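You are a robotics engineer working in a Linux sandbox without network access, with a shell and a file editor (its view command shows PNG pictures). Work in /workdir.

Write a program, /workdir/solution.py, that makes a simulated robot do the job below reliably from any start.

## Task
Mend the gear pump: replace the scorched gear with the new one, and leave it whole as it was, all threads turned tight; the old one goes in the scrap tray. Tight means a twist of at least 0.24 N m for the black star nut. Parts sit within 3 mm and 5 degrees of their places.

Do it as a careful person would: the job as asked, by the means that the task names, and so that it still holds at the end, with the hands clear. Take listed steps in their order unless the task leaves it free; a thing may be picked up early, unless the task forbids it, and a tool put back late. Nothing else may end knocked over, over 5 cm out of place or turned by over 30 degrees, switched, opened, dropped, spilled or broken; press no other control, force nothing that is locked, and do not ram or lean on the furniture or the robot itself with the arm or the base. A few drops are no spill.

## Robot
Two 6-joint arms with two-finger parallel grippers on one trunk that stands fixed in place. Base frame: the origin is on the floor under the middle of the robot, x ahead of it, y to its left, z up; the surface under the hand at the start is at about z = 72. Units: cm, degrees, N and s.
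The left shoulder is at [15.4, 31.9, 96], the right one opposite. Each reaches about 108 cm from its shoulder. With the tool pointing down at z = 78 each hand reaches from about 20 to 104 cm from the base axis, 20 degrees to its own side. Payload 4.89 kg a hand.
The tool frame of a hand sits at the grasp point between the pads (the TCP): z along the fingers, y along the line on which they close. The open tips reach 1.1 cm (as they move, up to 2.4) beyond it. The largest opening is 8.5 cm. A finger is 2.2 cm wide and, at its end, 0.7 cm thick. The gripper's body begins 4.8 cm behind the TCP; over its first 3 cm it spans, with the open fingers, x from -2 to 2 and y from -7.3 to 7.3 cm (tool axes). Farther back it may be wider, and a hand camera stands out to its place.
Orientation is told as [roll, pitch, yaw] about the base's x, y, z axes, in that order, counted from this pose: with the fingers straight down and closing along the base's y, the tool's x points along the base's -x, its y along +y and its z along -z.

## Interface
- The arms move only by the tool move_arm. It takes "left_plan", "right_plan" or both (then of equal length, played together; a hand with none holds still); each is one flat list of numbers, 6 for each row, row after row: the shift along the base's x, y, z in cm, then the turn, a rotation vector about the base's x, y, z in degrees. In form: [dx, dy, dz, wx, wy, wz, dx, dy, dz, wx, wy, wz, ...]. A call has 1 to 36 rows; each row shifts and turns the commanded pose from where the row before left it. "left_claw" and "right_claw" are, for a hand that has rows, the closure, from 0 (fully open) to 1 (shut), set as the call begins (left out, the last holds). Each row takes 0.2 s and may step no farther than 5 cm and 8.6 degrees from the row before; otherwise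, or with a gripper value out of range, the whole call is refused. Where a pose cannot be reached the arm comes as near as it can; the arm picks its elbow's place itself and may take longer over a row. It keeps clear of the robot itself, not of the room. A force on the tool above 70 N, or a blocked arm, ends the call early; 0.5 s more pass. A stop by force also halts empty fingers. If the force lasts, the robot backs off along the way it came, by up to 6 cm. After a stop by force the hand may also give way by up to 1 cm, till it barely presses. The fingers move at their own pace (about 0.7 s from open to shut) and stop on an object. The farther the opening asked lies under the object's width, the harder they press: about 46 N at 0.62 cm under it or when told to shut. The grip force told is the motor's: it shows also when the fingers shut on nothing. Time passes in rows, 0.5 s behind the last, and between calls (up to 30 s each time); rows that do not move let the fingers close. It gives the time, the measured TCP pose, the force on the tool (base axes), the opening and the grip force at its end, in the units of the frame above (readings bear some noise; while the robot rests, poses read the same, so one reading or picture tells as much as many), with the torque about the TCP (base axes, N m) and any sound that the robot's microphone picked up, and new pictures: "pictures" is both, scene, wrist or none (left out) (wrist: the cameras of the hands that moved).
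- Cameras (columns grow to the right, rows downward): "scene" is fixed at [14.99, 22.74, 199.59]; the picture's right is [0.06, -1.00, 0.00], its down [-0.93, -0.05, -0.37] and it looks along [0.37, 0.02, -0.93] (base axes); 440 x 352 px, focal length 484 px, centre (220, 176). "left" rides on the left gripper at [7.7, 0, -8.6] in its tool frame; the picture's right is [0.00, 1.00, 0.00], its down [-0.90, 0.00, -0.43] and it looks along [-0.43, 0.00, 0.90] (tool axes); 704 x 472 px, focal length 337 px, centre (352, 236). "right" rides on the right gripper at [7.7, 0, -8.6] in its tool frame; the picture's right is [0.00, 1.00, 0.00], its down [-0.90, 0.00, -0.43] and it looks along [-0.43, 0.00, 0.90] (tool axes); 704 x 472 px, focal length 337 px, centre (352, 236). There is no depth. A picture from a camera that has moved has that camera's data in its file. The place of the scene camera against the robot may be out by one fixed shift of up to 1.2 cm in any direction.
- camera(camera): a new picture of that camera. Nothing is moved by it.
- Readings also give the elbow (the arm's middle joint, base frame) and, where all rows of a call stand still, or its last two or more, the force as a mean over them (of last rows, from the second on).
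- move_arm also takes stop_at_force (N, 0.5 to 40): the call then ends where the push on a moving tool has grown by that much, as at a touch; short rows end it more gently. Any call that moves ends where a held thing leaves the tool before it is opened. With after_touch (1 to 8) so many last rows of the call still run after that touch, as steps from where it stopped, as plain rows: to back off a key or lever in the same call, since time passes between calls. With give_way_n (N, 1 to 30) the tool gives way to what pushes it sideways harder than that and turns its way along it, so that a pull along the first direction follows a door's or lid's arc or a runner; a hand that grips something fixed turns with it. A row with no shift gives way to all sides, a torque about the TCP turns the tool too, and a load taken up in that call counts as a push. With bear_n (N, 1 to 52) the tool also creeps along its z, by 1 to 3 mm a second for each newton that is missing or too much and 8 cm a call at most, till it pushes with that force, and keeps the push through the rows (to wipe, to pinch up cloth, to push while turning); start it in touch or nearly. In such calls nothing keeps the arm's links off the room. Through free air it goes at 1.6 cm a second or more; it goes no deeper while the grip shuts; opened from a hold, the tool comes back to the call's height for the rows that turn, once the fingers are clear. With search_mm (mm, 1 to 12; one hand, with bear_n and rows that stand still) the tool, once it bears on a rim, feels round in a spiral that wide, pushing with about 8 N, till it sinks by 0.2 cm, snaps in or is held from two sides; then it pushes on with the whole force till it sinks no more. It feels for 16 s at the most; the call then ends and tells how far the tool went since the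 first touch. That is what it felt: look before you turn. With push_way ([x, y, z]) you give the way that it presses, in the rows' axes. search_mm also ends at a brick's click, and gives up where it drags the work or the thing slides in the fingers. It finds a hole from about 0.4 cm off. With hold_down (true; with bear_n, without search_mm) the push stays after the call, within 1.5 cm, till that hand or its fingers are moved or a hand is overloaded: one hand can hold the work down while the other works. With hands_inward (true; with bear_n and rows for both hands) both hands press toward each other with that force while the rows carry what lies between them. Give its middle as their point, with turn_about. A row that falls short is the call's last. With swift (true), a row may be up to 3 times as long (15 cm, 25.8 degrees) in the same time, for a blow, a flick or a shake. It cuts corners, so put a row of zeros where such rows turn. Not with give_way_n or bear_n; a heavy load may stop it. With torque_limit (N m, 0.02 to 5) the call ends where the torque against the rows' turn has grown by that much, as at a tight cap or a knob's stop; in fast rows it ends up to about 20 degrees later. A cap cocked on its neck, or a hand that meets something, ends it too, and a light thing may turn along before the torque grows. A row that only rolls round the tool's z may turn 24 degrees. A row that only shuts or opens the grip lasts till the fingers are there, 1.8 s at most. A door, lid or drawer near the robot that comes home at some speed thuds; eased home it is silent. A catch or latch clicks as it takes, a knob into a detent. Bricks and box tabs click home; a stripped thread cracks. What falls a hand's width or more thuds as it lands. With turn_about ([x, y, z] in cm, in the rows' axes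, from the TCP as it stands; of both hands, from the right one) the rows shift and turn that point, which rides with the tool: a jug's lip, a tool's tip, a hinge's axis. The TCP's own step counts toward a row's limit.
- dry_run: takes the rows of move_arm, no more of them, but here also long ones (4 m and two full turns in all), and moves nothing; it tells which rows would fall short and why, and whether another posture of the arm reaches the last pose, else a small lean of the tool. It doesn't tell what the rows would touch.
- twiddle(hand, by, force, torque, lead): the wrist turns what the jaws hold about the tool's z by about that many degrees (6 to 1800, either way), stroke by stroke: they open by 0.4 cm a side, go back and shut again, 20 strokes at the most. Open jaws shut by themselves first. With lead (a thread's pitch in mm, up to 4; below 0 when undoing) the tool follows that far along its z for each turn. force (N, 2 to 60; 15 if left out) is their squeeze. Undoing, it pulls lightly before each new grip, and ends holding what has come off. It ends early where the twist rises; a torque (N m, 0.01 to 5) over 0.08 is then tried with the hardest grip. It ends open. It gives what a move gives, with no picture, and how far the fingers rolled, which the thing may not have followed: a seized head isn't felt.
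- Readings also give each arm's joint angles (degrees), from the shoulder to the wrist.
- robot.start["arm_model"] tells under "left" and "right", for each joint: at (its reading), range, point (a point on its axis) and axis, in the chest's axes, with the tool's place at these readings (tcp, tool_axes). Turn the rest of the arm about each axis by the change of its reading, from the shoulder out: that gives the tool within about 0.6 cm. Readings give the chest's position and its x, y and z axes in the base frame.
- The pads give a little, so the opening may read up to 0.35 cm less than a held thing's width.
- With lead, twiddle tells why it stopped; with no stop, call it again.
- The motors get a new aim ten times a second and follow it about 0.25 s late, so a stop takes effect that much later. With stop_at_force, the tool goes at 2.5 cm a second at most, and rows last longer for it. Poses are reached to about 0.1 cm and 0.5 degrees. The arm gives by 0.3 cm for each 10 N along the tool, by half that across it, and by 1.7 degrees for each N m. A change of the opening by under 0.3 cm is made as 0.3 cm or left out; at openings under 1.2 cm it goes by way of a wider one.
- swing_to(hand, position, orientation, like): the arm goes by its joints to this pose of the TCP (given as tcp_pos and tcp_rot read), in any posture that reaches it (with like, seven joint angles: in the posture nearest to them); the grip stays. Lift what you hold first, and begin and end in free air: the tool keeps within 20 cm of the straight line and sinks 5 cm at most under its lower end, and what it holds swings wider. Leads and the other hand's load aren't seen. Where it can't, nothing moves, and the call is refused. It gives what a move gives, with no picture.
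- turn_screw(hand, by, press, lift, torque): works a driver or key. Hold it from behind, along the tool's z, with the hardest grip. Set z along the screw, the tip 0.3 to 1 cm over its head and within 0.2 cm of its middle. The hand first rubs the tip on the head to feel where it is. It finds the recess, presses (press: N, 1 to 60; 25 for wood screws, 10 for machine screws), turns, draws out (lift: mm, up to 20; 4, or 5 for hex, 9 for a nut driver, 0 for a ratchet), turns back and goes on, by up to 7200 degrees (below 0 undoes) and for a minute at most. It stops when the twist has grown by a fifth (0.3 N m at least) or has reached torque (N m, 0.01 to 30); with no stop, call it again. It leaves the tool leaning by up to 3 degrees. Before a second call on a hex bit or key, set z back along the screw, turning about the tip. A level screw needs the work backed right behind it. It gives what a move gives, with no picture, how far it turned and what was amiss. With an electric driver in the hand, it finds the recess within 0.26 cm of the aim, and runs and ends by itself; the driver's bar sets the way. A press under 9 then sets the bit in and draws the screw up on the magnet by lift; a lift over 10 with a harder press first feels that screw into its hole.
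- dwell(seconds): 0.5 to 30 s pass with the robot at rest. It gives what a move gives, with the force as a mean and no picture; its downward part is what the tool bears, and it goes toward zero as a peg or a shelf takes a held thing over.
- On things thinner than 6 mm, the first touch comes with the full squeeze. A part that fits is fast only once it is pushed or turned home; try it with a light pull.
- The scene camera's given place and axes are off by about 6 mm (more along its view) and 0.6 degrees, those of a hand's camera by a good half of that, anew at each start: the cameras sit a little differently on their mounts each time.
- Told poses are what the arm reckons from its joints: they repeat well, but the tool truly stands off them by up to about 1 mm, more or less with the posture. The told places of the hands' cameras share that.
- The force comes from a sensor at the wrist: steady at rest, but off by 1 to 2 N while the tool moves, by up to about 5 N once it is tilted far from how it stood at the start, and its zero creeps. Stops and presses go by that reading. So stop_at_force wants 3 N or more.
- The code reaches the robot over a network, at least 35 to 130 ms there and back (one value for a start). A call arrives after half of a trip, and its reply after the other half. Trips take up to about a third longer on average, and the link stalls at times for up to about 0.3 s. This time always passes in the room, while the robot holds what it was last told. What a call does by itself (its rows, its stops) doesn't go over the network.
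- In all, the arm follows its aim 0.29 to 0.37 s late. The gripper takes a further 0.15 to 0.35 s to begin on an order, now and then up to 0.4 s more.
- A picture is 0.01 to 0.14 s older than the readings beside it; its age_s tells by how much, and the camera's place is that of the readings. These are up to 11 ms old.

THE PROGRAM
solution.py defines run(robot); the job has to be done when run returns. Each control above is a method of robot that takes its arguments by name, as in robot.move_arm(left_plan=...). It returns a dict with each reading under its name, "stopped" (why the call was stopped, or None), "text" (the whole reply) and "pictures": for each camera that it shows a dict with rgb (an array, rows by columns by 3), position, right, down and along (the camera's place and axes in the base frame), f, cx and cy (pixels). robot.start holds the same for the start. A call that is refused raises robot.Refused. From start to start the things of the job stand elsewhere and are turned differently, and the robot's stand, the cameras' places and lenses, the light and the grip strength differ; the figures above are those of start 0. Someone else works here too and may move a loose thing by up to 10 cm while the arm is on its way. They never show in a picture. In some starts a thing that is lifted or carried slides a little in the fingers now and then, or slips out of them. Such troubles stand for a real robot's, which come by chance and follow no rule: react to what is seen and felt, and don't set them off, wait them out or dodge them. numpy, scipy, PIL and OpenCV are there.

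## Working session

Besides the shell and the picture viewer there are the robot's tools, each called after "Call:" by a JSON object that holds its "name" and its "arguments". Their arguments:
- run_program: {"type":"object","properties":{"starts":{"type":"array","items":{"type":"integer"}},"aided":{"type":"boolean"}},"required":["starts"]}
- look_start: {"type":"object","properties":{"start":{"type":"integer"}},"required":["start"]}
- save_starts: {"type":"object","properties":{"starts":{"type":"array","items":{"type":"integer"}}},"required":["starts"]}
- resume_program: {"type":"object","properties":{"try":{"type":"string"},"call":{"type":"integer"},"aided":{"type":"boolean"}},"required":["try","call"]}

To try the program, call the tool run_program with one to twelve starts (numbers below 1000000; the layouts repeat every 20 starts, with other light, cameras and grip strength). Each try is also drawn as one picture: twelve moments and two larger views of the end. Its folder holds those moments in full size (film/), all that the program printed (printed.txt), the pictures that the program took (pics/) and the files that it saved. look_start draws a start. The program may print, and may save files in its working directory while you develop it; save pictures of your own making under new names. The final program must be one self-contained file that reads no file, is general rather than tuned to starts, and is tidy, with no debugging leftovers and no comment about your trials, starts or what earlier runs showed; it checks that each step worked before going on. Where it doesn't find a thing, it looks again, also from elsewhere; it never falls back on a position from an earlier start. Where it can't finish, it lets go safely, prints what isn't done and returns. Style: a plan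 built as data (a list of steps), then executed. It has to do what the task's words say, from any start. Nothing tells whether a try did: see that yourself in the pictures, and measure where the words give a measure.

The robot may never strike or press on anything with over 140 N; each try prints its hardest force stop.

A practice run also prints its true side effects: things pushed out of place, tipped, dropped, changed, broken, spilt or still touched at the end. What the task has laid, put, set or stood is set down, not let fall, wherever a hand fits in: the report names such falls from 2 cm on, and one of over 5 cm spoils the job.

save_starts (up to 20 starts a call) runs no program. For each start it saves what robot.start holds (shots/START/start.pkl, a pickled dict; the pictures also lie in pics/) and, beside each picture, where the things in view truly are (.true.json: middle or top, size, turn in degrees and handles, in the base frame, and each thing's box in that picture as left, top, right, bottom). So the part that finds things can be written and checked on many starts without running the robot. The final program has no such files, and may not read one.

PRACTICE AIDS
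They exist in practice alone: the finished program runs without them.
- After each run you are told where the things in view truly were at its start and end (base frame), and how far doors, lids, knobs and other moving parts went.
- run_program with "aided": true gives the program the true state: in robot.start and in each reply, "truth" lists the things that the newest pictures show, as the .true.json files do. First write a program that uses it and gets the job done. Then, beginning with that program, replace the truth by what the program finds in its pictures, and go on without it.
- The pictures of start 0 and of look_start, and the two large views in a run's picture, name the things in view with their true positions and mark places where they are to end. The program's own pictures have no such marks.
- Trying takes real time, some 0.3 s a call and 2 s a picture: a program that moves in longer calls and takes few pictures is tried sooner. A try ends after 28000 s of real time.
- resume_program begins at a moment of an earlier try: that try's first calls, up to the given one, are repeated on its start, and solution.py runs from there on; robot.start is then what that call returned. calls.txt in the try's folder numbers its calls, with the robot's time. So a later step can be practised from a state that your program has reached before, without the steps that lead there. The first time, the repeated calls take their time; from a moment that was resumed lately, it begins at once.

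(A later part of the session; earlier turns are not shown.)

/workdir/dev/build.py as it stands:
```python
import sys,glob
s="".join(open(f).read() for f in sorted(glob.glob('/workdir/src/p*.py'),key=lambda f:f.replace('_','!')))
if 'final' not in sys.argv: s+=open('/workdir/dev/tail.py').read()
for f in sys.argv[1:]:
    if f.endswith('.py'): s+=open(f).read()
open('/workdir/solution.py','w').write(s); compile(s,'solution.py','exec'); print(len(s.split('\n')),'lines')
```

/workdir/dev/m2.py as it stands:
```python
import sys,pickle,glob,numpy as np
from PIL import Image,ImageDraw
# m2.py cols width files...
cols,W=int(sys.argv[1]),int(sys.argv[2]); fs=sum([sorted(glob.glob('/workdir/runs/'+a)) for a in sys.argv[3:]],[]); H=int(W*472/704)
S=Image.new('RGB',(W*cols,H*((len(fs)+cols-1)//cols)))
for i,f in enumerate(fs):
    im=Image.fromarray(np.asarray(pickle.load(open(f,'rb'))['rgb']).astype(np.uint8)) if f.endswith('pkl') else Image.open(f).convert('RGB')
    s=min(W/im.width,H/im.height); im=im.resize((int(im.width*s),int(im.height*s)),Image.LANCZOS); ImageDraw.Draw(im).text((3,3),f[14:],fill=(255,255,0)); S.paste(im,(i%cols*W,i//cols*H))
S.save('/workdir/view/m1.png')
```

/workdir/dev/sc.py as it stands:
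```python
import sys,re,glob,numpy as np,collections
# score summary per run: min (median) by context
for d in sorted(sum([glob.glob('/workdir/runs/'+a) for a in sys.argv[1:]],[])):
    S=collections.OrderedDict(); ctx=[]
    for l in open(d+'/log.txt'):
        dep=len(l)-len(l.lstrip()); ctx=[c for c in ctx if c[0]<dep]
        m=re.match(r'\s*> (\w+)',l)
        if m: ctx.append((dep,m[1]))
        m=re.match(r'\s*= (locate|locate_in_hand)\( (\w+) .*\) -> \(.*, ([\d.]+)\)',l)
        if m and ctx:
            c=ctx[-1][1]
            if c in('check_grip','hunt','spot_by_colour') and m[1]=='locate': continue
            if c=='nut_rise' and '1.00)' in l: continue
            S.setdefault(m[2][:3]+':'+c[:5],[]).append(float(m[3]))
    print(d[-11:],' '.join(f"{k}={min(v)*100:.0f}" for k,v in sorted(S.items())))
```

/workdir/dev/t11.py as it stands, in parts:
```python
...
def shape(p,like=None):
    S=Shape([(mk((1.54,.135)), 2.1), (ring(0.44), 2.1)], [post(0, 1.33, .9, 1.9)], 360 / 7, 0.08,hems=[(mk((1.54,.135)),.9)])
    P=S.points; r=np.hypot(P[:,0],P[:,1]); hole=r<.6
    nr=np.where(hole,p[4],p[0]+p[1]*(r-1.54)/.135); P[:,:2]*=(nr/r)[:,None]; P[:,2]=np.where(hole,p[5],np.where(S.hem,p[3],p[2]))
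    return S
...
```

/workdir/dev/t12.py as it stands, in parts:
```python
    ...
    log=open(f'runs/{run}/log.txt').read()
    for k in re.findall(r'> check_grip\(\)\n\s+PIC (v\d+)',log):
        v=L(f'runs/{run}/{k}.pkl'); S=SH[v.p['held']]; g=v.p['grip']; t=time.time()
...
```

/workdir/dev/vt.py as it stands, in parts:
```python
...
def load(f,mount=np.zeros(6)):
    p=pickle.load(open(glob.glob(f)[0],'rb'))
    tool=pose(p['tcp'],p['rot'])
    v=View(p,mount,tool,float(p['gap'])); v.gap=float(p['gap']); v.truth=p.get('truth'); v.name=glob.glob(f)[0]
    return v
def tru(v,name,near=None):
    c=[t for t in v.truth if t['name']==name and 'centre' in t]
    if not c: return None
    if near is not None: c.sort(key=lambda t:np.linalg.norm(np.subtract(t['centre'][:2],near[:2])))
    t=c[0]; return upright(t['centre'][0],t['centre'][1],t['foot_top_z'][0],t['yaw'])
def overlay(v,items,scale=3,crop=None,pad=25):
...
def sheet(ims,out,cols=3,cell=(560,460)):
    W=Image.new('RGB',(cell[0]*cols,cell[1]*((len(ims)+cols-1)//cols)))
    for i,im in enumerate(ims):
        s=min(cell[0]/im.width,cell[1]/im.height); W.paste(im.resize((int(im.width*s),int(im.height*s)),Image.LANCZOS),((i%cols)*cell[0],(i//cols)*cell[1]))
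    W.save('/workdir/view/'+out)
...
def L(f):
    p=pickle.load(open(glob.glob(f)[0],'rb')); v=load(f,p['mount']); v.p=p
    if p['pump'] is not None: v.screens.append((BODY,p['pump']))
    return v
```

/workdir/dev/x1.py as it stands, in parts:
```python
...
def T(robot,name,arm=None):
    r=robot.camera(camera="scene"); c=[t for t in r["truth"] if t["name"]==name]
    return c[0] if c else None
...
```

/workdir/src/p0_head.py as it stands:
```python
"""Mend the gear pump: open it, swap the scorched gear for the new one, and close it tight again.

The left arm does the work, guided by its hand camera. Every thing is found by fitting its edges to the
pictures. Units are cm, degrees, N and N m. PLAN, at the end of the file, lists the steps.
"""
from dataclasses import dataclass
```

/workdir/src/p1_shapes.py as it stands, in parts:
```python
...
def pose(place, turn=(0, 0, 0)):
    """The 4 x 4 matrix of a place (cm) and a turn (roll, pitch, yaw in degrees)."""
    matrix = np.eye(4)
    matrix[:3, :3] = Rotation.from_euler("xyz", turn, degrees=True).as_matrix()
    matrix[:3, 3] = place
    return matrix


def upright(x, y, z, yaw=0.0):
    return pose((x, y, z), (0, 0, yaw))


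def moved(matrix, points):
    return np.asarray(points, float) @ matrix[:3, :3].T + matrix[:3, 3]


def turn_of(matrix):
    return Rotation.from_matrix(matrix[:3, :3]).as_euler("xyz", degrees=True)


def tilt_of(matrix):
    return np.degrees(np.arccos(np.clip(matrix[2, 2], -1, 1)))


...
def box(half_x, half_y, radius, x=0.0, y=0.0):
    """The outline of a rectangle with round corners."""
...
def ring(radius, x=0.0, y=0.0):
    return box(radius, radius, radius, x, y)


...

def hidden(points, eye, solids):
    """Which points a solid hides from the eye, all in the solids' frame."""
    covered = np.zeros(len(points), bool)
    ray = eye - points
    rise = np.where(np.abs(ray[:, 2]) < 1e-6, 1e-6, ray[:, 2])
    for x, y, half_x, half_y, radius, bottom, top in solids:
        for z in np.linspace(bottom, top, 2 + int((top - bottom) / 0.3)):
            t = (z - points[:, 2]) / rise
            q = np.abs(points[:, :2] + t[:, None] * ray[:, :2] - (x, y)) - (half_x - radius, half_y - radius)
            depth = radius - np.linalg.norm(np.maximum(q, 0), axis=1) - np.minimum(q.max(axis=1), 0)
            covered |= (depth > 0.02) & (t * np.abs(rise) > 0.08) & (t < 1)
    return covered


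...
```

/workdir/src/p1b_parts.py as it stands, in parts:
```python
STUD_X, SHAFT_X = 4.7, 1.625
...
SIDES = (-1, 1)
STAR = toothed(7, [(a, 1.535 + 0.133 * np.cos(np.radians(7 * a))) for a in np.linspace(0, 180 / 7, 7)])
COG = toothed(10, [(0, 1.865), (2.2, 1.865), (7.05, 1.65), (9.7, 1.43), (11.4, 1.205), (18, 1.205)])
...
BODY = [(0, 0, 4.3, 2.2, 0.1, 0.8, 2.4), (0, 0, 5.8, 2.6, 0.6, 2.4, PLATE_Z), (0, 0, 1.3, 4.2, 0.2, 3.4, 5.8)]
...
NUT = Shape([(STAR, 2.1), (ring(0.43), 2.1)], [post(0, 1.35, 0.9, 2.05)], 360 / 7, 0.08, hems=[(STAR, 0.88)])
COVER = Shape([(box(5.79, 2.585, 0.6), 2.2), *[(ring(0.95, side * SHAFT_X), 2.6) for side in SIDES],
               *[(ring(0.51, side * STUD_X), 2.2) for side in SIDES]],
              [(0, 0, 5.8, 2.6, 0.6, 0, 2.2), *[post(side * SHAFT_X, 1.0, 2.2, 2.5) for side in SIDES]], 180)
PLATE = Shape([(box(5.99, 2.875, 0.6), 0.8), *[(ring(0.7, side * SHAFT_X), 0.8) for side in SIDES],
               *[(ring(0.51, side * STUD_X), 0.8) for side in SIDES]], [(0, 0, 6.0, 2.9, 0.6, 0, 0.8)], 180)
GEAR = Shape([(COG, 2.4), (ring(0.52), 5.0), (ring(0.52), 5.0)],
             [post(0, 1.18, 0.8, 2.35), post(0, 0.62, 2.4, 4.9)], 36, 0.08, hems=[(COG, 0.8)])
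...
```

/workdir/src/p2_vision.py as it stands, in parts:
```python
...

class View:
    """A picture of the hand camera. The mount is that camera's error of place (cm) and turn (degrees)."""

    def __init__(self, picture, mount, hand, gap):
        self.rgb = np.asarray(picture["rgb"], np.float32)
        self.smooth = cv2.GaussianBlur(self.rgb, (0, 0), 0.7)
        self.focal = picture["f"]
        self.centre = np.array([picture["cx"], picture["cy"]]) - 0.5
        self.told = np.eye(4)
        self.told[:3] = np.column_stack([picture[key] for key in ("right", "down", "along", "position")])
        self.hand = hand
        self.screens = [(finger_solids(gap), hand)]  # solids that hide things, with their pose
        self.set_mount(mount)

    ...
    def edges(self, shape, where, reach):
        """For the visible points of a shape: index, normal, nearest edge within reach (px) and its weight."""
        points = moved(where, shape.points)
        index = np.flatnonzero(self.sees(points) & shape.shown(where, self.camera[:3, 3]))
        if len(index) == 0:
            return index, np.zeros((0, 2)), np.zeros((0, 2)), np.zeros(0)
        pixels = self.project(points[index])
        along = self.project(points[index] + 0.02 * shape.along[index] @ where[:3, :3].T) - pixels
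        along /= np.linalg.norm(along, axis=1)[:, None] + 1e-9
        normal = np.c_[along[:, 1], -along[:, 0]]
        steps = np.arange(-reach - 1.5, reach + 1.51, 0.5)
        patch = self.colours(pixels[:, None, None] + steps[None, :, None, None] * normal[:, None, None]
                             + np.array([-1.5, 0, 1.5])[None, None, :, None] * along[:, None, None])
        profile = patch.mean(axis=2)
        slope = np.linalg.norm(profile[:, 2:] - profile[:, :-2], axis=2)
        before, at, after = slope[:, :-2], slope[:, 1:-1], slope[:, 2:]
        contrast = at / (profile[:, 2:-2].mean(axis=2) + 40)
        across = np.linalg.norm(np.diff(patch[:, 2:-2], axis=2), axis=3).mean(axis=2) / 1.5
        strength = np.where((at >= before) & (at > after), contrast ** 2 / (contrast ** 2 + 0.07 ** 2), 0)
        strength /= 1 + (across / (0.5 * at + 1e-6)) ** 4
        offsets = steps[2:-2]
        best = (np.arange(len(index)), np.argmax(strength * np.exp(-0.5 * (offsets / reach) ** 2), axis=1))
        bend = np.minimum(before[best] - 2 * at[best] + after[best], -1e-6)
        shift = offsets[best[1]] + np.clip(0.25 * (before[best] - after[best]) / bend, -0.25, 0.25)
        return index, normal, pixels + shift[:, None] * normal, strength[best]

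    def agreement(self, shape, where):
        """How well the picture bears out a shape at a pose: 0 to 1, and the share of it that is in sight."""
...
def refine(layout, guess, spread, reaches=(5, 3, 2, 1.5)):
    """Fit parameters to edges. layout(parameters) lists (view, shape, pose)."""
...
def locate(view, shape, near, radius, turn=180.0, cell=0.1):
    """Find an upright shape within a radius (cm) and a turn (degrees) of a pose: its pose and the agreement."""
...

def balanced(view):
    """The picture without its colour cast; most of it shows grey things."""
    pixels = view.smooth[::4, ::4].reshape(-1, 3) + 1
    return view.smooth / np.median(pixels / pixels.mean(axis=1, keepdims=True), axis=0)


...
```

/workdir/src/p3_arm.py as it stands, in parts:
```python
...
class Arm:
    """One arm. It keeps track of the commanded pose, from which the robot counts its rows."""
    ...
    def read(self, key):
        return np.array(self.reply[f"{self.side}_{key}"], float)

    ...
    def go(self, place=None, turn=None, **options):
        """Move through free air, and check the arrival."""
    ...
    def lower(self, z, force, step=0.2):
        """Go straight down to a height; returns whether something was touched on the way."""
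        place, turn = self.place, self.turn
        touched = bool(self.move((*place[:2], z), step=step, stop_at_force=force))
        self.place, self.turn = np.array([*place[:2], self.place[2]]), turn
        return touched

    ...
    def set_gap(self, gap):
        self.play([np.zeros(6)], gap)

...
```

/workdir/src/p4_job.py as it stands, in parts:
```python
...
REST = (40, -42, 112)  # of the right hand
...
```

```bash
cd /workdir
python - <<'E'
import re
s=open('src/p2_vision.py').read()
s=s.replace('''        self.smooth = cv2.GaussianBlur(self.rgb, (0, 0), 0.7)
''','''        self.smooth = cv2.GaussianBlur(self.rgb, (0, 0), 0.7)
        self.faint = 0.08 / edge_width(self.smooth)  # the slope of an edge that half counts
''')
s=s.replace("contrast ** 2 + 0.07 ** 2","contrast ** 2 + self.faint ** 2")
s=s.replace('''class View:
''','''def edge_width(picture):
    """How blurred the strongest edges of a picture are, in pixels."""
    grey = picture.mean(axis=2)
    fine, coarse = (np.hypot(*np.gradient(layer)) for layer in (grey, cv2.GaussianBlur(grey, (0, 0), 2)))
    strong = coarse >= np.percentile(coarse, 99)
    ratio = np.clip(coarse[strong].mean() / (fine[strong].mean() + 1e-6), 0.45, 0.7)
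    return 2 * ratio / np.sqrt(1 - ratio ** 2)


class View:
''')
open('src/p2_vision.py','w').write(s)
E
cat > dev/t17.py <<'E'
exec(open('/workdir/dev/vt.py').read())
NM={'black star nut':NUT,'new gear':GEAR,'scorched gear':GEAR,'gear pump cover':COVER,'bronze wear plate':PLATE}
rng=np.random.default_rng(0)
for d in ['019_start26','019_start28','019_start25','019_start24']:
    R={}
    for f in sorted(glob.glob(f'/workdir/runs/{d}/v*.pkl'))[9::2]:
        v=L(f); new=v.faint
        for name,sh in NM.items():
            w=tru(v,name,v.p['tcp'])
            if w is None or np.linalg.norm(w[:2,3]-v.p['tcp'][:2])>1.5 or v.p['tcp'][2]-w[2,3]>12 or v.gap<3.4: continue
            if name=='bronze wear plate' and abs(tru(v,'gear pump cover')[2,3]-79)<.2 if tru(v,'gear pump cover') is not None else False: continue
            if sh is not NUT and abs(v.p['tcp'][2]-w[2,3]-3)>7: continue
            o=[]
            for faint in (0.07,new):
                v.faint=faint; o.append(locate(v,sh,w,.4,5)[1]); o.append(locate(v,sh,upright(*(rng.normal(size=2)*0+(-4,3)),0)@w,2,15 if sh.period==180 else 180)[1])
            R.setdefault(name[-5:],[]).append(o)
    print(d,{k:(np.min(x,0)[[0,2]].round(2).tolist(),np.max(x,0)[[1,3]].round(2).tolist()) for k,x in R.items()})
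E
python dev/t17.py
```

```text
019_start26 {'r nut': ([0.34, 0.36], [0.17, 0.2]), 'cover': ([0.36, 0.37], [0.27, 0.28]), 'plate': ([0.4, 0.42], [0.29, 0.31]), ' gear': ([0.58, 0.61], [0.15, 0.16])}
019_start28 {'r nut': ([0.52, 0.55], [0.17, 0.2]), 'cover': ([0.43, 0.45], [0.26, 0.3]), 'plate': ([0.61, 0.63], [0.31, 0.32]), ' gear': ([0.67, 0.69], [0.13, 0.15])}
019_start25 {'r nut': ([0.65, 0.67], [0.23, 0.23]), 'cover': ([0.7, 0.71], [0.27, 0.28]), 'plate': ([0.8, 0.81], [0.32, 0.33]), ' gear': ([0.7, 0.7], [0.15, 0.16])}
019_start24 {'r nut': ([0.48, 0.5], [0.2, 0.21]), 'cover': ([0.42, 0.43], [0.25, 0.27]), 'plate': ([0.66, 0.67], [0.32, 0.34]), ' gear': ([0.67, 0.68], [0.15, 0.16])}
```

```bash
cd /workdir && python - <<'E'
s=open('src/p2_vision.py').read()
s=s.replace('''        self.faint = 0.08 / edge_width(self.smooth)  # the slope of an edge that half counts
''','')
s=s.replace("contrast ** 2 + self.faint ** 2","contrast ** 2 + 0.06 ** 2")
a=s.index('def edge_width'); b=s.index('class View:')
s=s[:a]+s[b:]
open('src/p2_vision.py','w').write(s)
E
cat > dev/x2.py <<'E'

# ---- look at undersides with the right hand's camera / scene
def run(robot):
    import pickle
    arm=Arm(robot,"left"); right=Arm(robot,"right"); right.go((30,-62,100),(0,0,0))
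    arm.go((*arm.place[:2],95)); arm.go((35,0,105),(0,0,0),gap=7.4); T={t["name"]:t for t in robot.camera(camera="scene")["truth"]}
    for name,g in (("bronze wear plate",2.15),("gear pump cover",2.6)):
        c=T[name]["centre"]
        arm.go((c[0],c[1],95),(0,0,-90)); arm.go((c[0],c[1],78+g)); arm.lower(72+g,6,.4); arm.set_gap(0); arm.go((c[0],c[1],100),step=2)
        arm.go((45,8,105),(0,0,0)); arm.go((45,8,105),(-80,0,0),angle=4)
        right.go((45,-35,104),(0,0,0)); right.go((45,-30,104),(0,0,90)); right.go((45,-14,100),(0,-75,90))
        r=robot.camera(camera="right"); p=dict(r["pictures"]["right"]); p.update(truth=r.get("truth")); pickle.dump(p,open(f"u_{name[-5:]}.pkl","wb"))
        right.go((45,-35,104),(0,0,90)); arm.go((45,8,105),(0,0,0),angle=4); arm.go((c[0],c[1],100),(0,0,-90)); arm.go((c[0],c[1],78)); arm.lower(73.5,4,.3); arm.set_gap(7.4); arm.go((c[0],c[1],95))
E
python dev/build.py final dev/x2.py
```

```text
1066 lines
```

Call:
{"name": "resume_program", "arguments": {"try": "runs/019_start25", "call": 245, "aided": true}}

```text
start 25: the program ran to its end; ended at 534 s after 40 calls; force stops 0; side effects: none; picture: runs/021_start25/film.png
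truly, at the start (base frame, cm): new gear middle [47.4, 4.4, 75.5], turned -62.0 degrees; bronze wear plate middle [49.5, 25.0, 78.6], turned -90.0 degrees; gear pump cover middle [49.5, 25.0, 80.3], turned -90.0 degrees; black star nut middle [49.5, 29.7, 82.3], turned -90.0 degrees; black star nut middle [49.5, 20.3, 82.3], turned -90.0 degrees; scrap top [60.0, 47.0, 72.4], turned -90.0 degrees; wooden gear holder middle [47.4, 4.4, 72.9], turned -62.0 degrees; scrap tray middle [60.0, 47.0, 73.5], turned -90.0 degrees; thin blue hose middle [59.9, -17.7, 72.4]; thin blue hose middle [49.2, -17.7, 72.4]; gear pump leaflet middle [80.9, 31.6, 85.3], turned -91.0 degrees; thin blue hose middle [38.5, -17.7, 72.4]
truly, at the end (base frame, cm): steel drive gear middle [49.5, 26.6, 78.3], turned -90.0 degrees; new gear middle [49.5, 23.4, 78.3], turned -72.0 degrees; bronze wear plate middle [35.5, 25.0, 72.4], turned -90.0 degrees; gear pump cover middle [61.5, 13.0, 73.3], turned -90.0 degrees; black star nut middle [39.5, 12.9, 73.0], turned -172.0 degrees; black star nut middle [39.5, 37.0, 73.0], turned -160.0 degrees; scorched gear middle [59.8, 46.9, 74.9], turned -54.0 degrees; scrap top [60.0, 47.0, 72.4], turned -90.0 degrees; wooden gear holder middle [47.4, 4.4, 72.9], turned -62.0 degrees; gear pump leaflet middle [80.9, 31.6, 85.3], turned -91.0 degrees; blue hose coupler middle [46.9, -28.2, 72.8], turned -127.0 degrees; blue hose coupler middle [40.8, -28.2, 72.8], turned -146.0 degrees; blue hose coupler middle [51.5, -28.2, 72.8], turned -146.0 degrees; blue hose coupler middle [36.2, -28.2, 72.8], turned -127.0 degrees; blue hose coupler middle [57.6, -28.2, 72.8], turned -127.0 degrees; blue hose coupler middle [62.2, -28.2, 72.8], turned -146.0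 degrees
```

```bash
cd /workdir && python dev/m2.py 2 704 '021_start25/u*.pkl'
```

```text
(no output)
```

View /workdir/view/m1.png

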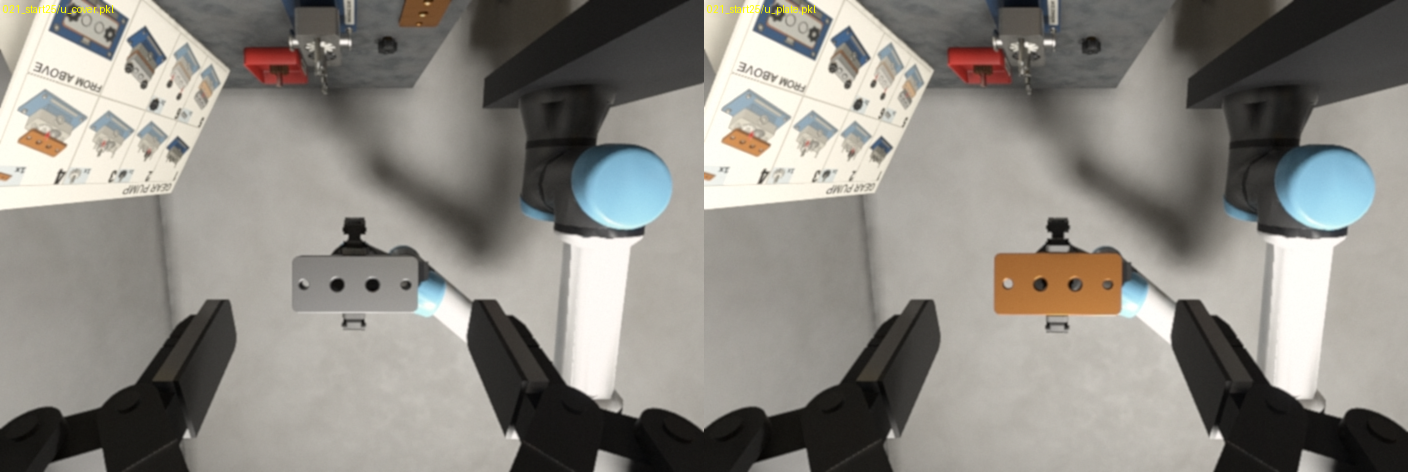

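```bash
cd /workdir
python - <<'E'
s=open('src/p1_shapes.py').read()
s=s.replace('''def hidden(points, eye, solids):
''','''class Wireframe(Shape):
    """A part as it is seen from any side: a wall between two heights, and the marks above and below it."""

    def __init__(self, wall, bottom, top, marks, period):
        super().__init__(marks, [], period, 0.15, hems=[(wall, bottom), (wall, top)])
        self.rim, self.hem = self.hem, np.zeros_like(self.hem)
        self.face = np.sign(self.points[:, 2] - (bottom + top) / 2)

    def facing(self, eyes, index=slice(None)):
        """Which points are in sight from each of many eyes, given in the part's frame."""
        ray, along = eyes[:, None] - self.points[index], self.along[index]
        outward = ray[..., 0] * along[:, 1] - ray[..., 1] * along[:, 0]
        return (ray[..., 2] * self.face[index] > 3) | (self.rim[index] & (outward > 3))

    def shown(self, where, eye):
        return self.facing(moved(np.linalg.inv(where), [eye]))[0]


def distance_to(solid, points):
    """How far points lie outside a solid; below 0 inside."""
    x, y, half_x, half_y, radius, bottom, top = solid
    q = np.abs(points[:, :2] - (x, y)) - (half_x - radius, half_y - radius)
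    aside = np.linalg.norm(np.maximum(q, 0), axis=1) + np.minimum(q.max(axis=1), 0) - radius
    return np.maximum(aside, np.maximum(bottom - points[:, 2], points[:, 2] - top))


def hidden(points, eye, solids):
''')
open('src/p1_shapes.py','w').write(s)
s=open('src/p1b_parts.py').read()
s=s.rstrip('\n')+'''

SHAFT_HOLES = [ring(0.7, side * SHAFT_X) for side in SIDES]
STUD_HOLES = [ring(0.51, side * STUD_X) for side in SIDES]
LOOSE_COVER = Wireframe(box(5.79, 2.585, 0.6), 0, 2.2,
                        [*[(hole, 0) for hole in SHAFT_HOLES + STUD_HOLES], *[(hole, 2.2) for hole in STUD_HOLES],
                         *[(ring(0.95, side * SHAFT_X), 2.6) for side in SIDES]], 180)
LOOSE_PLATE = Wireframe(box(5.99, 2.875, 0.6), 0, 0.8, [(hole, z) for hole in SHAFT_HOLES + STUD_HOLES for z in (0, 0.8)], 180)
LOOSE_NUT = Wireframe(STAR, 0.88, 2.1, [(ring(0.43), 2.1), (ring(0.43), 0)], 360 / 7)
LOOSE_GEAR = Wireframe(COG, 0.8, 2.4, [(ring(0.55), 5.0), (ring(0.55), 0)], 36)


'''
open('src/p1b_parts.py','w').write(s)
s=open('src/p2_vision.py').read()
s=s.replace('''def balanced(view):
''','''def edge_maps(view, width):
    """For eight directions, how close each pixel lies to a clear edge that runs that way."""
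    rows, columns = np.gradient(view.smooth, axis=(0, 1))
    field = ((columns + 1j * rows) ** 2).sum(axis=2) / (view.smooth.mean(axis=2) + 40) ** 2
    strength = np.abs(field) / (np.abs(field) + 0.05 ** 2)
    disc = cv2.getStructuringElement(cv2.MORPH_ELLIPSE, (width, width))
    maps = np.array([cv2.GaussianBlur(cv2.dilate(np.float32(
        strength * np.exp(-5 - 5 * np.cos(np.angle(field) - k * np.pi / 4))), disc), (0, 0), width / 3) for k in range(8)])
    return np.pad((maps - 0.6 * maps.mean(axis=0))[:, 1:-1, 1:-1], ((0, 0), (1, 1), (1, 1)), constant_values=0.15)


def rate_poses(views, maps, frame, poses):
    """How well the edge maps bear out a wireframe, at each of many poses."""
    index = np.linspace(0, len(frame.points) - 1, 90).astype(int)
    ends = np.float32([frame.points[index], frame.points[index] + 0.05 * frame.along[index]])
    scores = np.zeros(len(poses))
    for first in range(0, len(poses), 2000):
        for view, layers in zip(views, maps):
            seen = np.float32(view.inverse @ poses[first:first + 2000])
            q = (seen[:, :3, :3] @ ends.reshape(-1, 3).T + seen[:, :3, 3:]).reshape(-1, 3, 2, len(index))
            pixels = q[:, :2] * (view.focal / np.maximum(q[:, 2:], 1))
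            step = pixels[:, :, 1] - pixels[:, :, 0]
            way = np.rint(np.arctan2(step[:, 1], step[:, 0]) * (8 / np.pi)).astype(int) % 8
            column, row = (np.clip(pixels[:, k, 0] + (view.centre[k] + 0.5), 0, layers.shape[2 - k] - 1).astype(int)
                           for k in (0, 1))
            shown = frame.facing(-np.einsum("nji,nj->ni", seen[:, :3, :3], seen[:, :3, 3]), index)
            scores[first:first + 2000] += (layers[way, row, column] * shown).sum(axis=1) / (shown.sum(axis=1) + 5)
    return scores / len(views)


def fit_freely(views, frame, start):
    """Fit all six freedoms of a pose to several views: the pose and the agreement."""
    x = refine(lambda x: [(view, frame, start @ pose(x[:3], x[3:])) for view in views], np.zeros(6), [0.5] * 3 + [6] * 3)
    found = start @ pose(x[:3], x[3:])
    scores, shares = np.array([view.agreement(frame, found) for view in views]).T
    return found, float(scores @ shares / max(shares.sum(), 0.3 * len(views)))


def locate_loose(views, frame, places, possible, rng):
    """Find a part that lies in any attitude near one of many places: random poses climb up the edge maps."""
    poses = np.tile(np.eye(4), (len(places), 1, 1))
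    leans = rng.normal(size=(len(places), 3)) * (1, 1, 0) * rng.choice([0, 0.15, 0.5, 1.5], (len(places), 1))
    turns = np.c_[rng.uniform(0, 360, len(places)), rng.choice([0, 0, 0, 90, 180, 180], len(places))]
    poses[:, :3, :3] = (Rotation.from_rotvec(leans) * Rotation.from_euler("ZX", turns, degrees=True)).as_matrix()
    poses[:, :3, 3] = places
    poses[:, 2, 3] -= (poses[:, 2, :3] @ frame.points[::15].T).min(axis=1)
    for width, keep, shake in [(13, 1500, 0.6), (9, 400, 0.4), (5, 120, 0.25), (3, 40, 0.12)]:
        maps = [edge_maps(view, width) for view in views]
        scores = rate_poses(views, maps, frame, poses)
        order = np.argsort(-scores)[:20 * keep]
        cells = np.rint(np.c_[poses[order, :3, 3] / (2 * shake), poses[order, 2, :3] * 2])
        order = order[np.sort(np.unique(cells, axis=0, return_index=True)[1])]
        order = order[possible(poses[order], 1.5 * shake + 0.2)][:keep]
        poses, scores = poses[order], scores[order]
        for _ in range(40 if len(poses) else 0):
            steps = rng.normal(size=(len(poses), 6)) * shake * (rng.random((len(poses), 6)) < 0.5)
            trial = poses.copy()
            trial[:, :3, :3] = poses[:, :3, :3] @ Rotation.from_rotvec(steps[:, 3:] * (0.4, 0.25, 0.2)).as_matrix()
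            trial[:, :3, 3] += steps[:, :3]
            rated = rate_poses(views, maps, frame, trial)
            poses[rated > scores], scores = trial[rated > scores], np.maximum(rated, scores)
    fits = [fit_freely(views, frame, start) for start in poses[np.argsort(-scores)[:10]]]
    return max((fit for fit in fits if possible(fit[0][None], 0.4)[0]), key=lambda fit: fit[1], default=(None, 0.0))


def balanced(view):
''')
open('src/p2_vision.py','w').write(s)
E
cat > dev/t18.py <<'E'
exec(open('/workdir/dev/vt.py').read())
p=pickle.load(open('/workdir/runs/019_start25/v030.pkl','rb')); mount,pump=p['mount'],p['pump']
rng=np.random.default_rng(0); ims=[]
for k,fr,nm in((1,LOOSE_PLATE,'bronze wear plate'),(1,LOOSE_COVER,'gear pump cover'),(2,LOOSE_COVER,'gear pump cover'),(2,LOOSE_PLATE,'bronze wear plate')):
    V=[load(f'/workdir/runs/020_start25/d{k}_{j}.pkl',mount) for j in(0,1)]
    for v in V: v.screens.append((BODY,pump))
    def possible(P,slack):
        pts=np.einsum('nij,kj->nki',P[:,:3,:3],fr.points[::12])+P[:,None,:3,3]; q=moved(np.linalg.inv(pump),pts.reshape(-1,3))
        d=np.min([distance_to(s,q) for s in BODY]+[q[:,2]],axis=0).reshape(len(P),-1).min(1); return d>-slack
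    N=150000; places=pump[:3,3]+np.c_[rng.uniform(-19,19,N),rng.uniform(-25,25,N),rng.choice([0,0,2,10],N)*rng.random(N)]
    t=time.time(); w,s=locate_loose(V,fr,places,possible,rng); T=[t for t in V[0].truth if t['name']==nm][0]
    print(moved(w,(0,0,fr.points[:,2].max()/2)),turn_of(w),tilt_of(w).round(),round(s,2),T['centre'],T['yaw'],T['tilt'],round(time.time()-t,1))
    ims.append(overlay(V[0],[(fr,w)]))
sheet(ims,'m1.png',4,(380,330))
E
python dev/t18.py
```

```text
[53.206 36.466 73.184] [166.471   0.178 -59.014] 166.0 0.78 [53.3, 36.5, 73.2] -59.0 15 4.4
[61.483 12.988 73.253] [  0.346  -0.206 -90.119] 0.0 0.87 [61.5, 13.0, 73.3] -90.0 0 4.4
[47.422 37.237 74.34 ] [  5.858  -7.526 -57.872] 10.0 0.83 [47.4, 37.2, 74.3] -58.0 9 4.3
[53.606 36.581 73.238] [171.793   7.217 120.448] 169.0 0.68 [53.6, 36.6, 73.2] -59.0 7 4.4
```

```bash
cd /workdir && sed -n 432,590p runs/019_start26/log.txt | grep -E "locate_in_hand|stop_a|> |locate\( GEAR.*0.60" | cut -c1-200 | sed 's/stopped in.*//' | head -40; cat > dev/t19.py <<'E'
exec(open('/workdir/dev/vt.py').read())
rng=np.random.default_rng(0)
for d in ('019_start26','019_start28','019_start24'):
    Ls=open(f'/workdir/runs/{d}/log.txt').read(); import re
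    n=re.findall(r'PIC (v\d+)',Ls[Ls.index('> survey'):])[:3]
    V=[L(f'/workdir/runs/{d}/{k}.pkl') for k in n]; pump=V[0].p['pump']
    for fr,nm in((LOOSE_GEAR,'new gear'),(LOOSE_NUT,'black star nut'),(LOOSE_PLATE,'bronze wear plate'),(LOOSE_COVER,'gear pump cover')):
        def possible(P,slack):
            pts=np.einsum('nij,kj->nki',P[:,:3,:3],fr.points[fr.rim][::8])+P[:,None,:3,3]; q=moved(np.linalg.inv(pump),pts.reshape(-1,3))
            d=np.min([distance_to(s,q) for s in BODY]+[q[:,2]],axis=0).reshape(len(P),-1).min(1); return d>-slack
        N=150000; places=pump[:3,3]+np.c_[rng.uniform(-19,19,N),rng.uniform(-30,30,N),rng.choice([0,0,2,10],N)*rng.random(N)]
        t=time.time(); w,s=locate_loose(V,fr,places,possible,rng); T=[t for v in V for t in v.truth if t['name']==nm]
        print(d,nm,moved(w,(0,0,fr.points[:,2].max()/2)),tilt_of(w).round(),round(s,2),T[0]['centre'],'at truth',round(fit_freely(V,fr,upright(*T[0]['centre'][:2],T[0]['foot_top_z'][0],T[0]['yaw']))[1],2),round(time.time()-t,1))
E
python dev/t19.py
```

```text
   = locate( GEAR <[50.63  6.82 72.86] [0.  0.  9.7]> 2.00 180) -> (<[50.69  6.8  72.86] [ 0.   0.  -8.3]>, 0.68) 
  > pick( new gear)
   #238 t414 stop_a=6 p[50.72  6.94 77.99] r[  0.1   0.1 -90. ] F[ 0.   0.1 -0.1] Tz0.01 g3.55/0.1 
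   = locate( GEAR <[50.69  6.8  72.86] [ 0.   0.  -8.3]> 0.60 8) -> (<[50.71  6.76 72.86] [ 0.   0.  -8.2]>, 0.70) 
  > lift()
   #241 t418 stop_a=20 p[50.67  6.96 82.64] r[  0.1   0.1 -90. ] F[ 0.2  0.1 -1.1] Tz-0.01 g1.16/40.1 HELD [ 0.06  0.13 -2.54] yaw -80.0 tilt 0
  > insert( -89.95)
   > check_grip()
     = locate( GEAR <[44.5  23.38 78.99] [0.  0.  0.1]> 1.20 180) -> (<[44.5  23.4  78.99] [ 0.   0.  -1.3]>, 0.45) 
     = locate( GEAR <[44.5  23.38 78.59] [0.  0.  0.1]> 1.20 180) -> (<[44.57 23.06 78.59] [0.  0.  1.2]>, 0.46) 
     = locate( GEAR <[44.44 23.73 78.99] [5.9 0.9 0.1]> 1.20 180) -> (<[44.46 23.95 79.01] [ 5.9 -0.9 17.1]>, 0.28) 
     = locate( GEAR <[44.55 23.02 79.02] [-5.9 -0.9  0.1]> 1.20 180) -> (<[44.6  22.87 79.04] [-6.   0.6 14.1]>, 0.28) 
     = locate( GEAR <[44.44 23.73 78.59] [5.9 0.9 0.1]> 1.20 180) -> (<[44.5  23.42 78.55] [6.  0.5 3.2]>, 0.29) 
     = locate( GEAR <[44.55 23.02 78.62] [-5.9 -0.9  0.1]> 1.20 180) -> (<[44.64 22.58 78.67] [-5.9  0.9 16.4]>, 0.44) 
     = locate( GEAR <[44.38 24.21 79.04] [13.9  2.   0.3]> 1.20 180) -> (<[44.34 24.45 79.11] [13.9 -1.7 15.1]>, 0.18) 
     = locate( GEAR <[44.62 22.56 79.13] [-13.9  -2.    0.3]> 1.20 180) -> (<[44.67 22.35 79.19] [-14.   -0.2   7.4]>, 0.34) 
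     = locate( GEAR <[44.5  23.38 79.39] [0.  0.  0.1]> 1.20 180) -> (<[44.53 23.76 79.39] [0.  0.  6.4]>, 0.26) 
     = locate( GEAR <[44.5  23.38 78.19] [0.  0.  0.1]> 1.20 180) -> (<[44.61 22.62 78.19] [0.  0.  9.7]>, 0.30) 
     = locate( GEAR <[44.38 24.21 78.64] [13.9  2.   0.3]> 1.20 180) -> (<[44.51 23.41 78.44] [13.9  2.   0.4]>, 0.22) 
     = locate( GEAR <[44.62 22.56 78.73] [-13.9  -2.    0.3]> 1.20 180) -> (<[44.74 21.93 78.89] [-14.   -0.2   7.4]>, 0.33) 
     = locate( GEAR <[44.29 24.78 79.21] [23.8  3.3  0.8]> 1.20 180) -> (<[44.51 23.9  78.81] [23.9  2.   3.8]>, 0.19) 
     = locate( GEAR <[44.7  22.01 79.36] [-23.8  -3.3   0.8]> 1.20 180) -> (<[44.85 21.56 79.57] [-24.   -1.    6.2]>, 0.21) 
    = locate_in_hand( GEAR <[ 0.18  0.   -5.13] [ 0.   0.  81.8]>) -> (<[ 0.31  0.02 -5.28] [-0.2 -0.  82.2]>, 0.57) [4.4s]
   #250 t435 stop_a=5 p[44.42 23.46 81.47] r[  0.    0.5 -82.2] F[ 0.3 -1.4  0.5] Tz0.01 g1.16/39.7 HELD [ 0.09  0.07 -2.47] yaw -72.0 tilt 0 
   > check_grip()
     = locate( GEAR <[44.45 23.33 78.52] [ 0.3  0.1 -0. ]> 1.20 180) -> (<[44.46 23.32 78.52] [ 0.3  0.1 -0.3]>, 0.55) 
     = locate( GEAR <[44.45 23.33 78.12] [ 0.3  0.1 -0. ]> 1.20 180) -> (<[44.51 22.99 78.12] [ 0.3  0.1 -1.3]>, 0.33) 
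     = locate( GEAR <[44.4  23.7  78.51] [6.2 0.9 0. ]> 1.20 180) -> (<[44.39 23.86 78.53] [ 6.2 -1.2 19.3]>, 0.25) 
     = locate( GEAR <[44.51 22.96 78.57] [-5.7 -0.8  0. ]> 1.20 180) -> (<[44.51 22.86 78.58] [-5.5 -1.5 -7.6]>, 0.31) 
     = locate( GEAR <[44.4  23.7  78.11] [6.2 0.9 0. ]> 1.20 180) -> (<[44.45 23.3  78.07] [ 6.2  0.9 -0.6]>, 0.34) 
     = locate( GEAR <[44.5  22.96 78.17] [-5.7 -0.8  0. ]> 1.20 180) -> (<[44.57 22.5  78.22] [ -5.2  -2.5 -17.7]>, 0.46) 
     = locate( GEAR <[44.34 24.2  78.56] [14.2  1.9  0.2]> 1.20 180) -> (<[44.34 24.28 78.58] [14.1  2.2 -0.9]>, 0.20) 
     = locate( GEAR <[44.57 22.48 78.7 ] [-13.6  -1.8   0.2]> 1.20 180) -> (<[44.6  22.27 78.75] [-13.6   1.6  14.2]>, 0.32) 
     = locate( GEAR <[44.45 23.32 78.92] [ 0.3  0.1 -0. ]> 1.20 180) -> (<[44.46 23.66 78.92] [0.3 0.  0.7]>, 0.27) 
     = locate( GEAR <[44.45 23.33 77.72] [ 0.3  0.1 -0. ]> 1.20 180) -> (<[44.39 23.73 77.73] [ 0.3  0.1 -0.3]>, 0.26) 
     = locate( GEAR <[44.34 24.2  78.16] [14.2  1.9  0.2]> 1.20 180) -> (<[44.38 23.78 78.05] [14.2 -1.5 13.8]>, 0.26) 
     = locate( GEAR <[44.57 22.48 78.3 ] [-13.6  -1.8   0.2]> 1.20 180) -> (<[44.64 21.96 78.43] [-13.7  -0.2   7. ]>, 0.33) 
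     = locate( GEAR <[44.25 24.8  78.72] [24.1  3.2  0.7]> 1.20 180) -> (<[44.12 25.67 79.12] [24.   3.8 -0.7]>, 0.16) 
     = locate( GEAR <[44.65 21.91 78.95] [-23.5  -3.1   0.6]> 1.20 180) -> (<[44.69 21.5  79.13] [-23.7  -0.2   7.3]>, 0.22) 
    = locate_in_hand( GEAR <[ 0.31  0.02 -5.28] [-0.2 -0.  82.2]>) -> (<[ 0.32  0.02 -5.28] [-0.2 -0.  81.9]>, 0.55) [4.2s]
019_start26 new gear [41.541 27.167 74.026] 84.0 0.5 [50.8, 6.9, 75.5] at truth 0.4 5.1
019_start26 black star nut [40.019 27.286 73.773] 84.0 0.69 [44.5, 29.7, 82.3] at truth 0.66 4.7
019_start26 bronze wear plate [44.597 24.846 79.921] 169.0 0.42 [44.5, 25.0, 78.6] at truth 0.35 5.9
019_start26 gear pump cover [44.459 24.871 80.169] 2.0 0.56 [44.5, 25.0, 80.3] at truth 0.56 6.1Traceback (most recent call last):
  File "/workdir/dev/t19.py", line 13, in <module>
    print(d,nm,moved(w,(0,0,fr.points[:,2].max()/2)),tilt_of(w).round(),round(s,2),T[0]['centre'],'at truth',round(fit_freely(V,fr,upright(*T[0]['centre'][:2],T[0]['foot_top_z'][0],T[0]['yaw']))[1],2),round(time.time()-t,1))
               ~~~~~^^^^^^^^^^^^^^^^^^^^^^^^^^^^^^^^
  File "<string>", line 21, in moved
TypeError: 'NoneType' object is not subscriptable
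```

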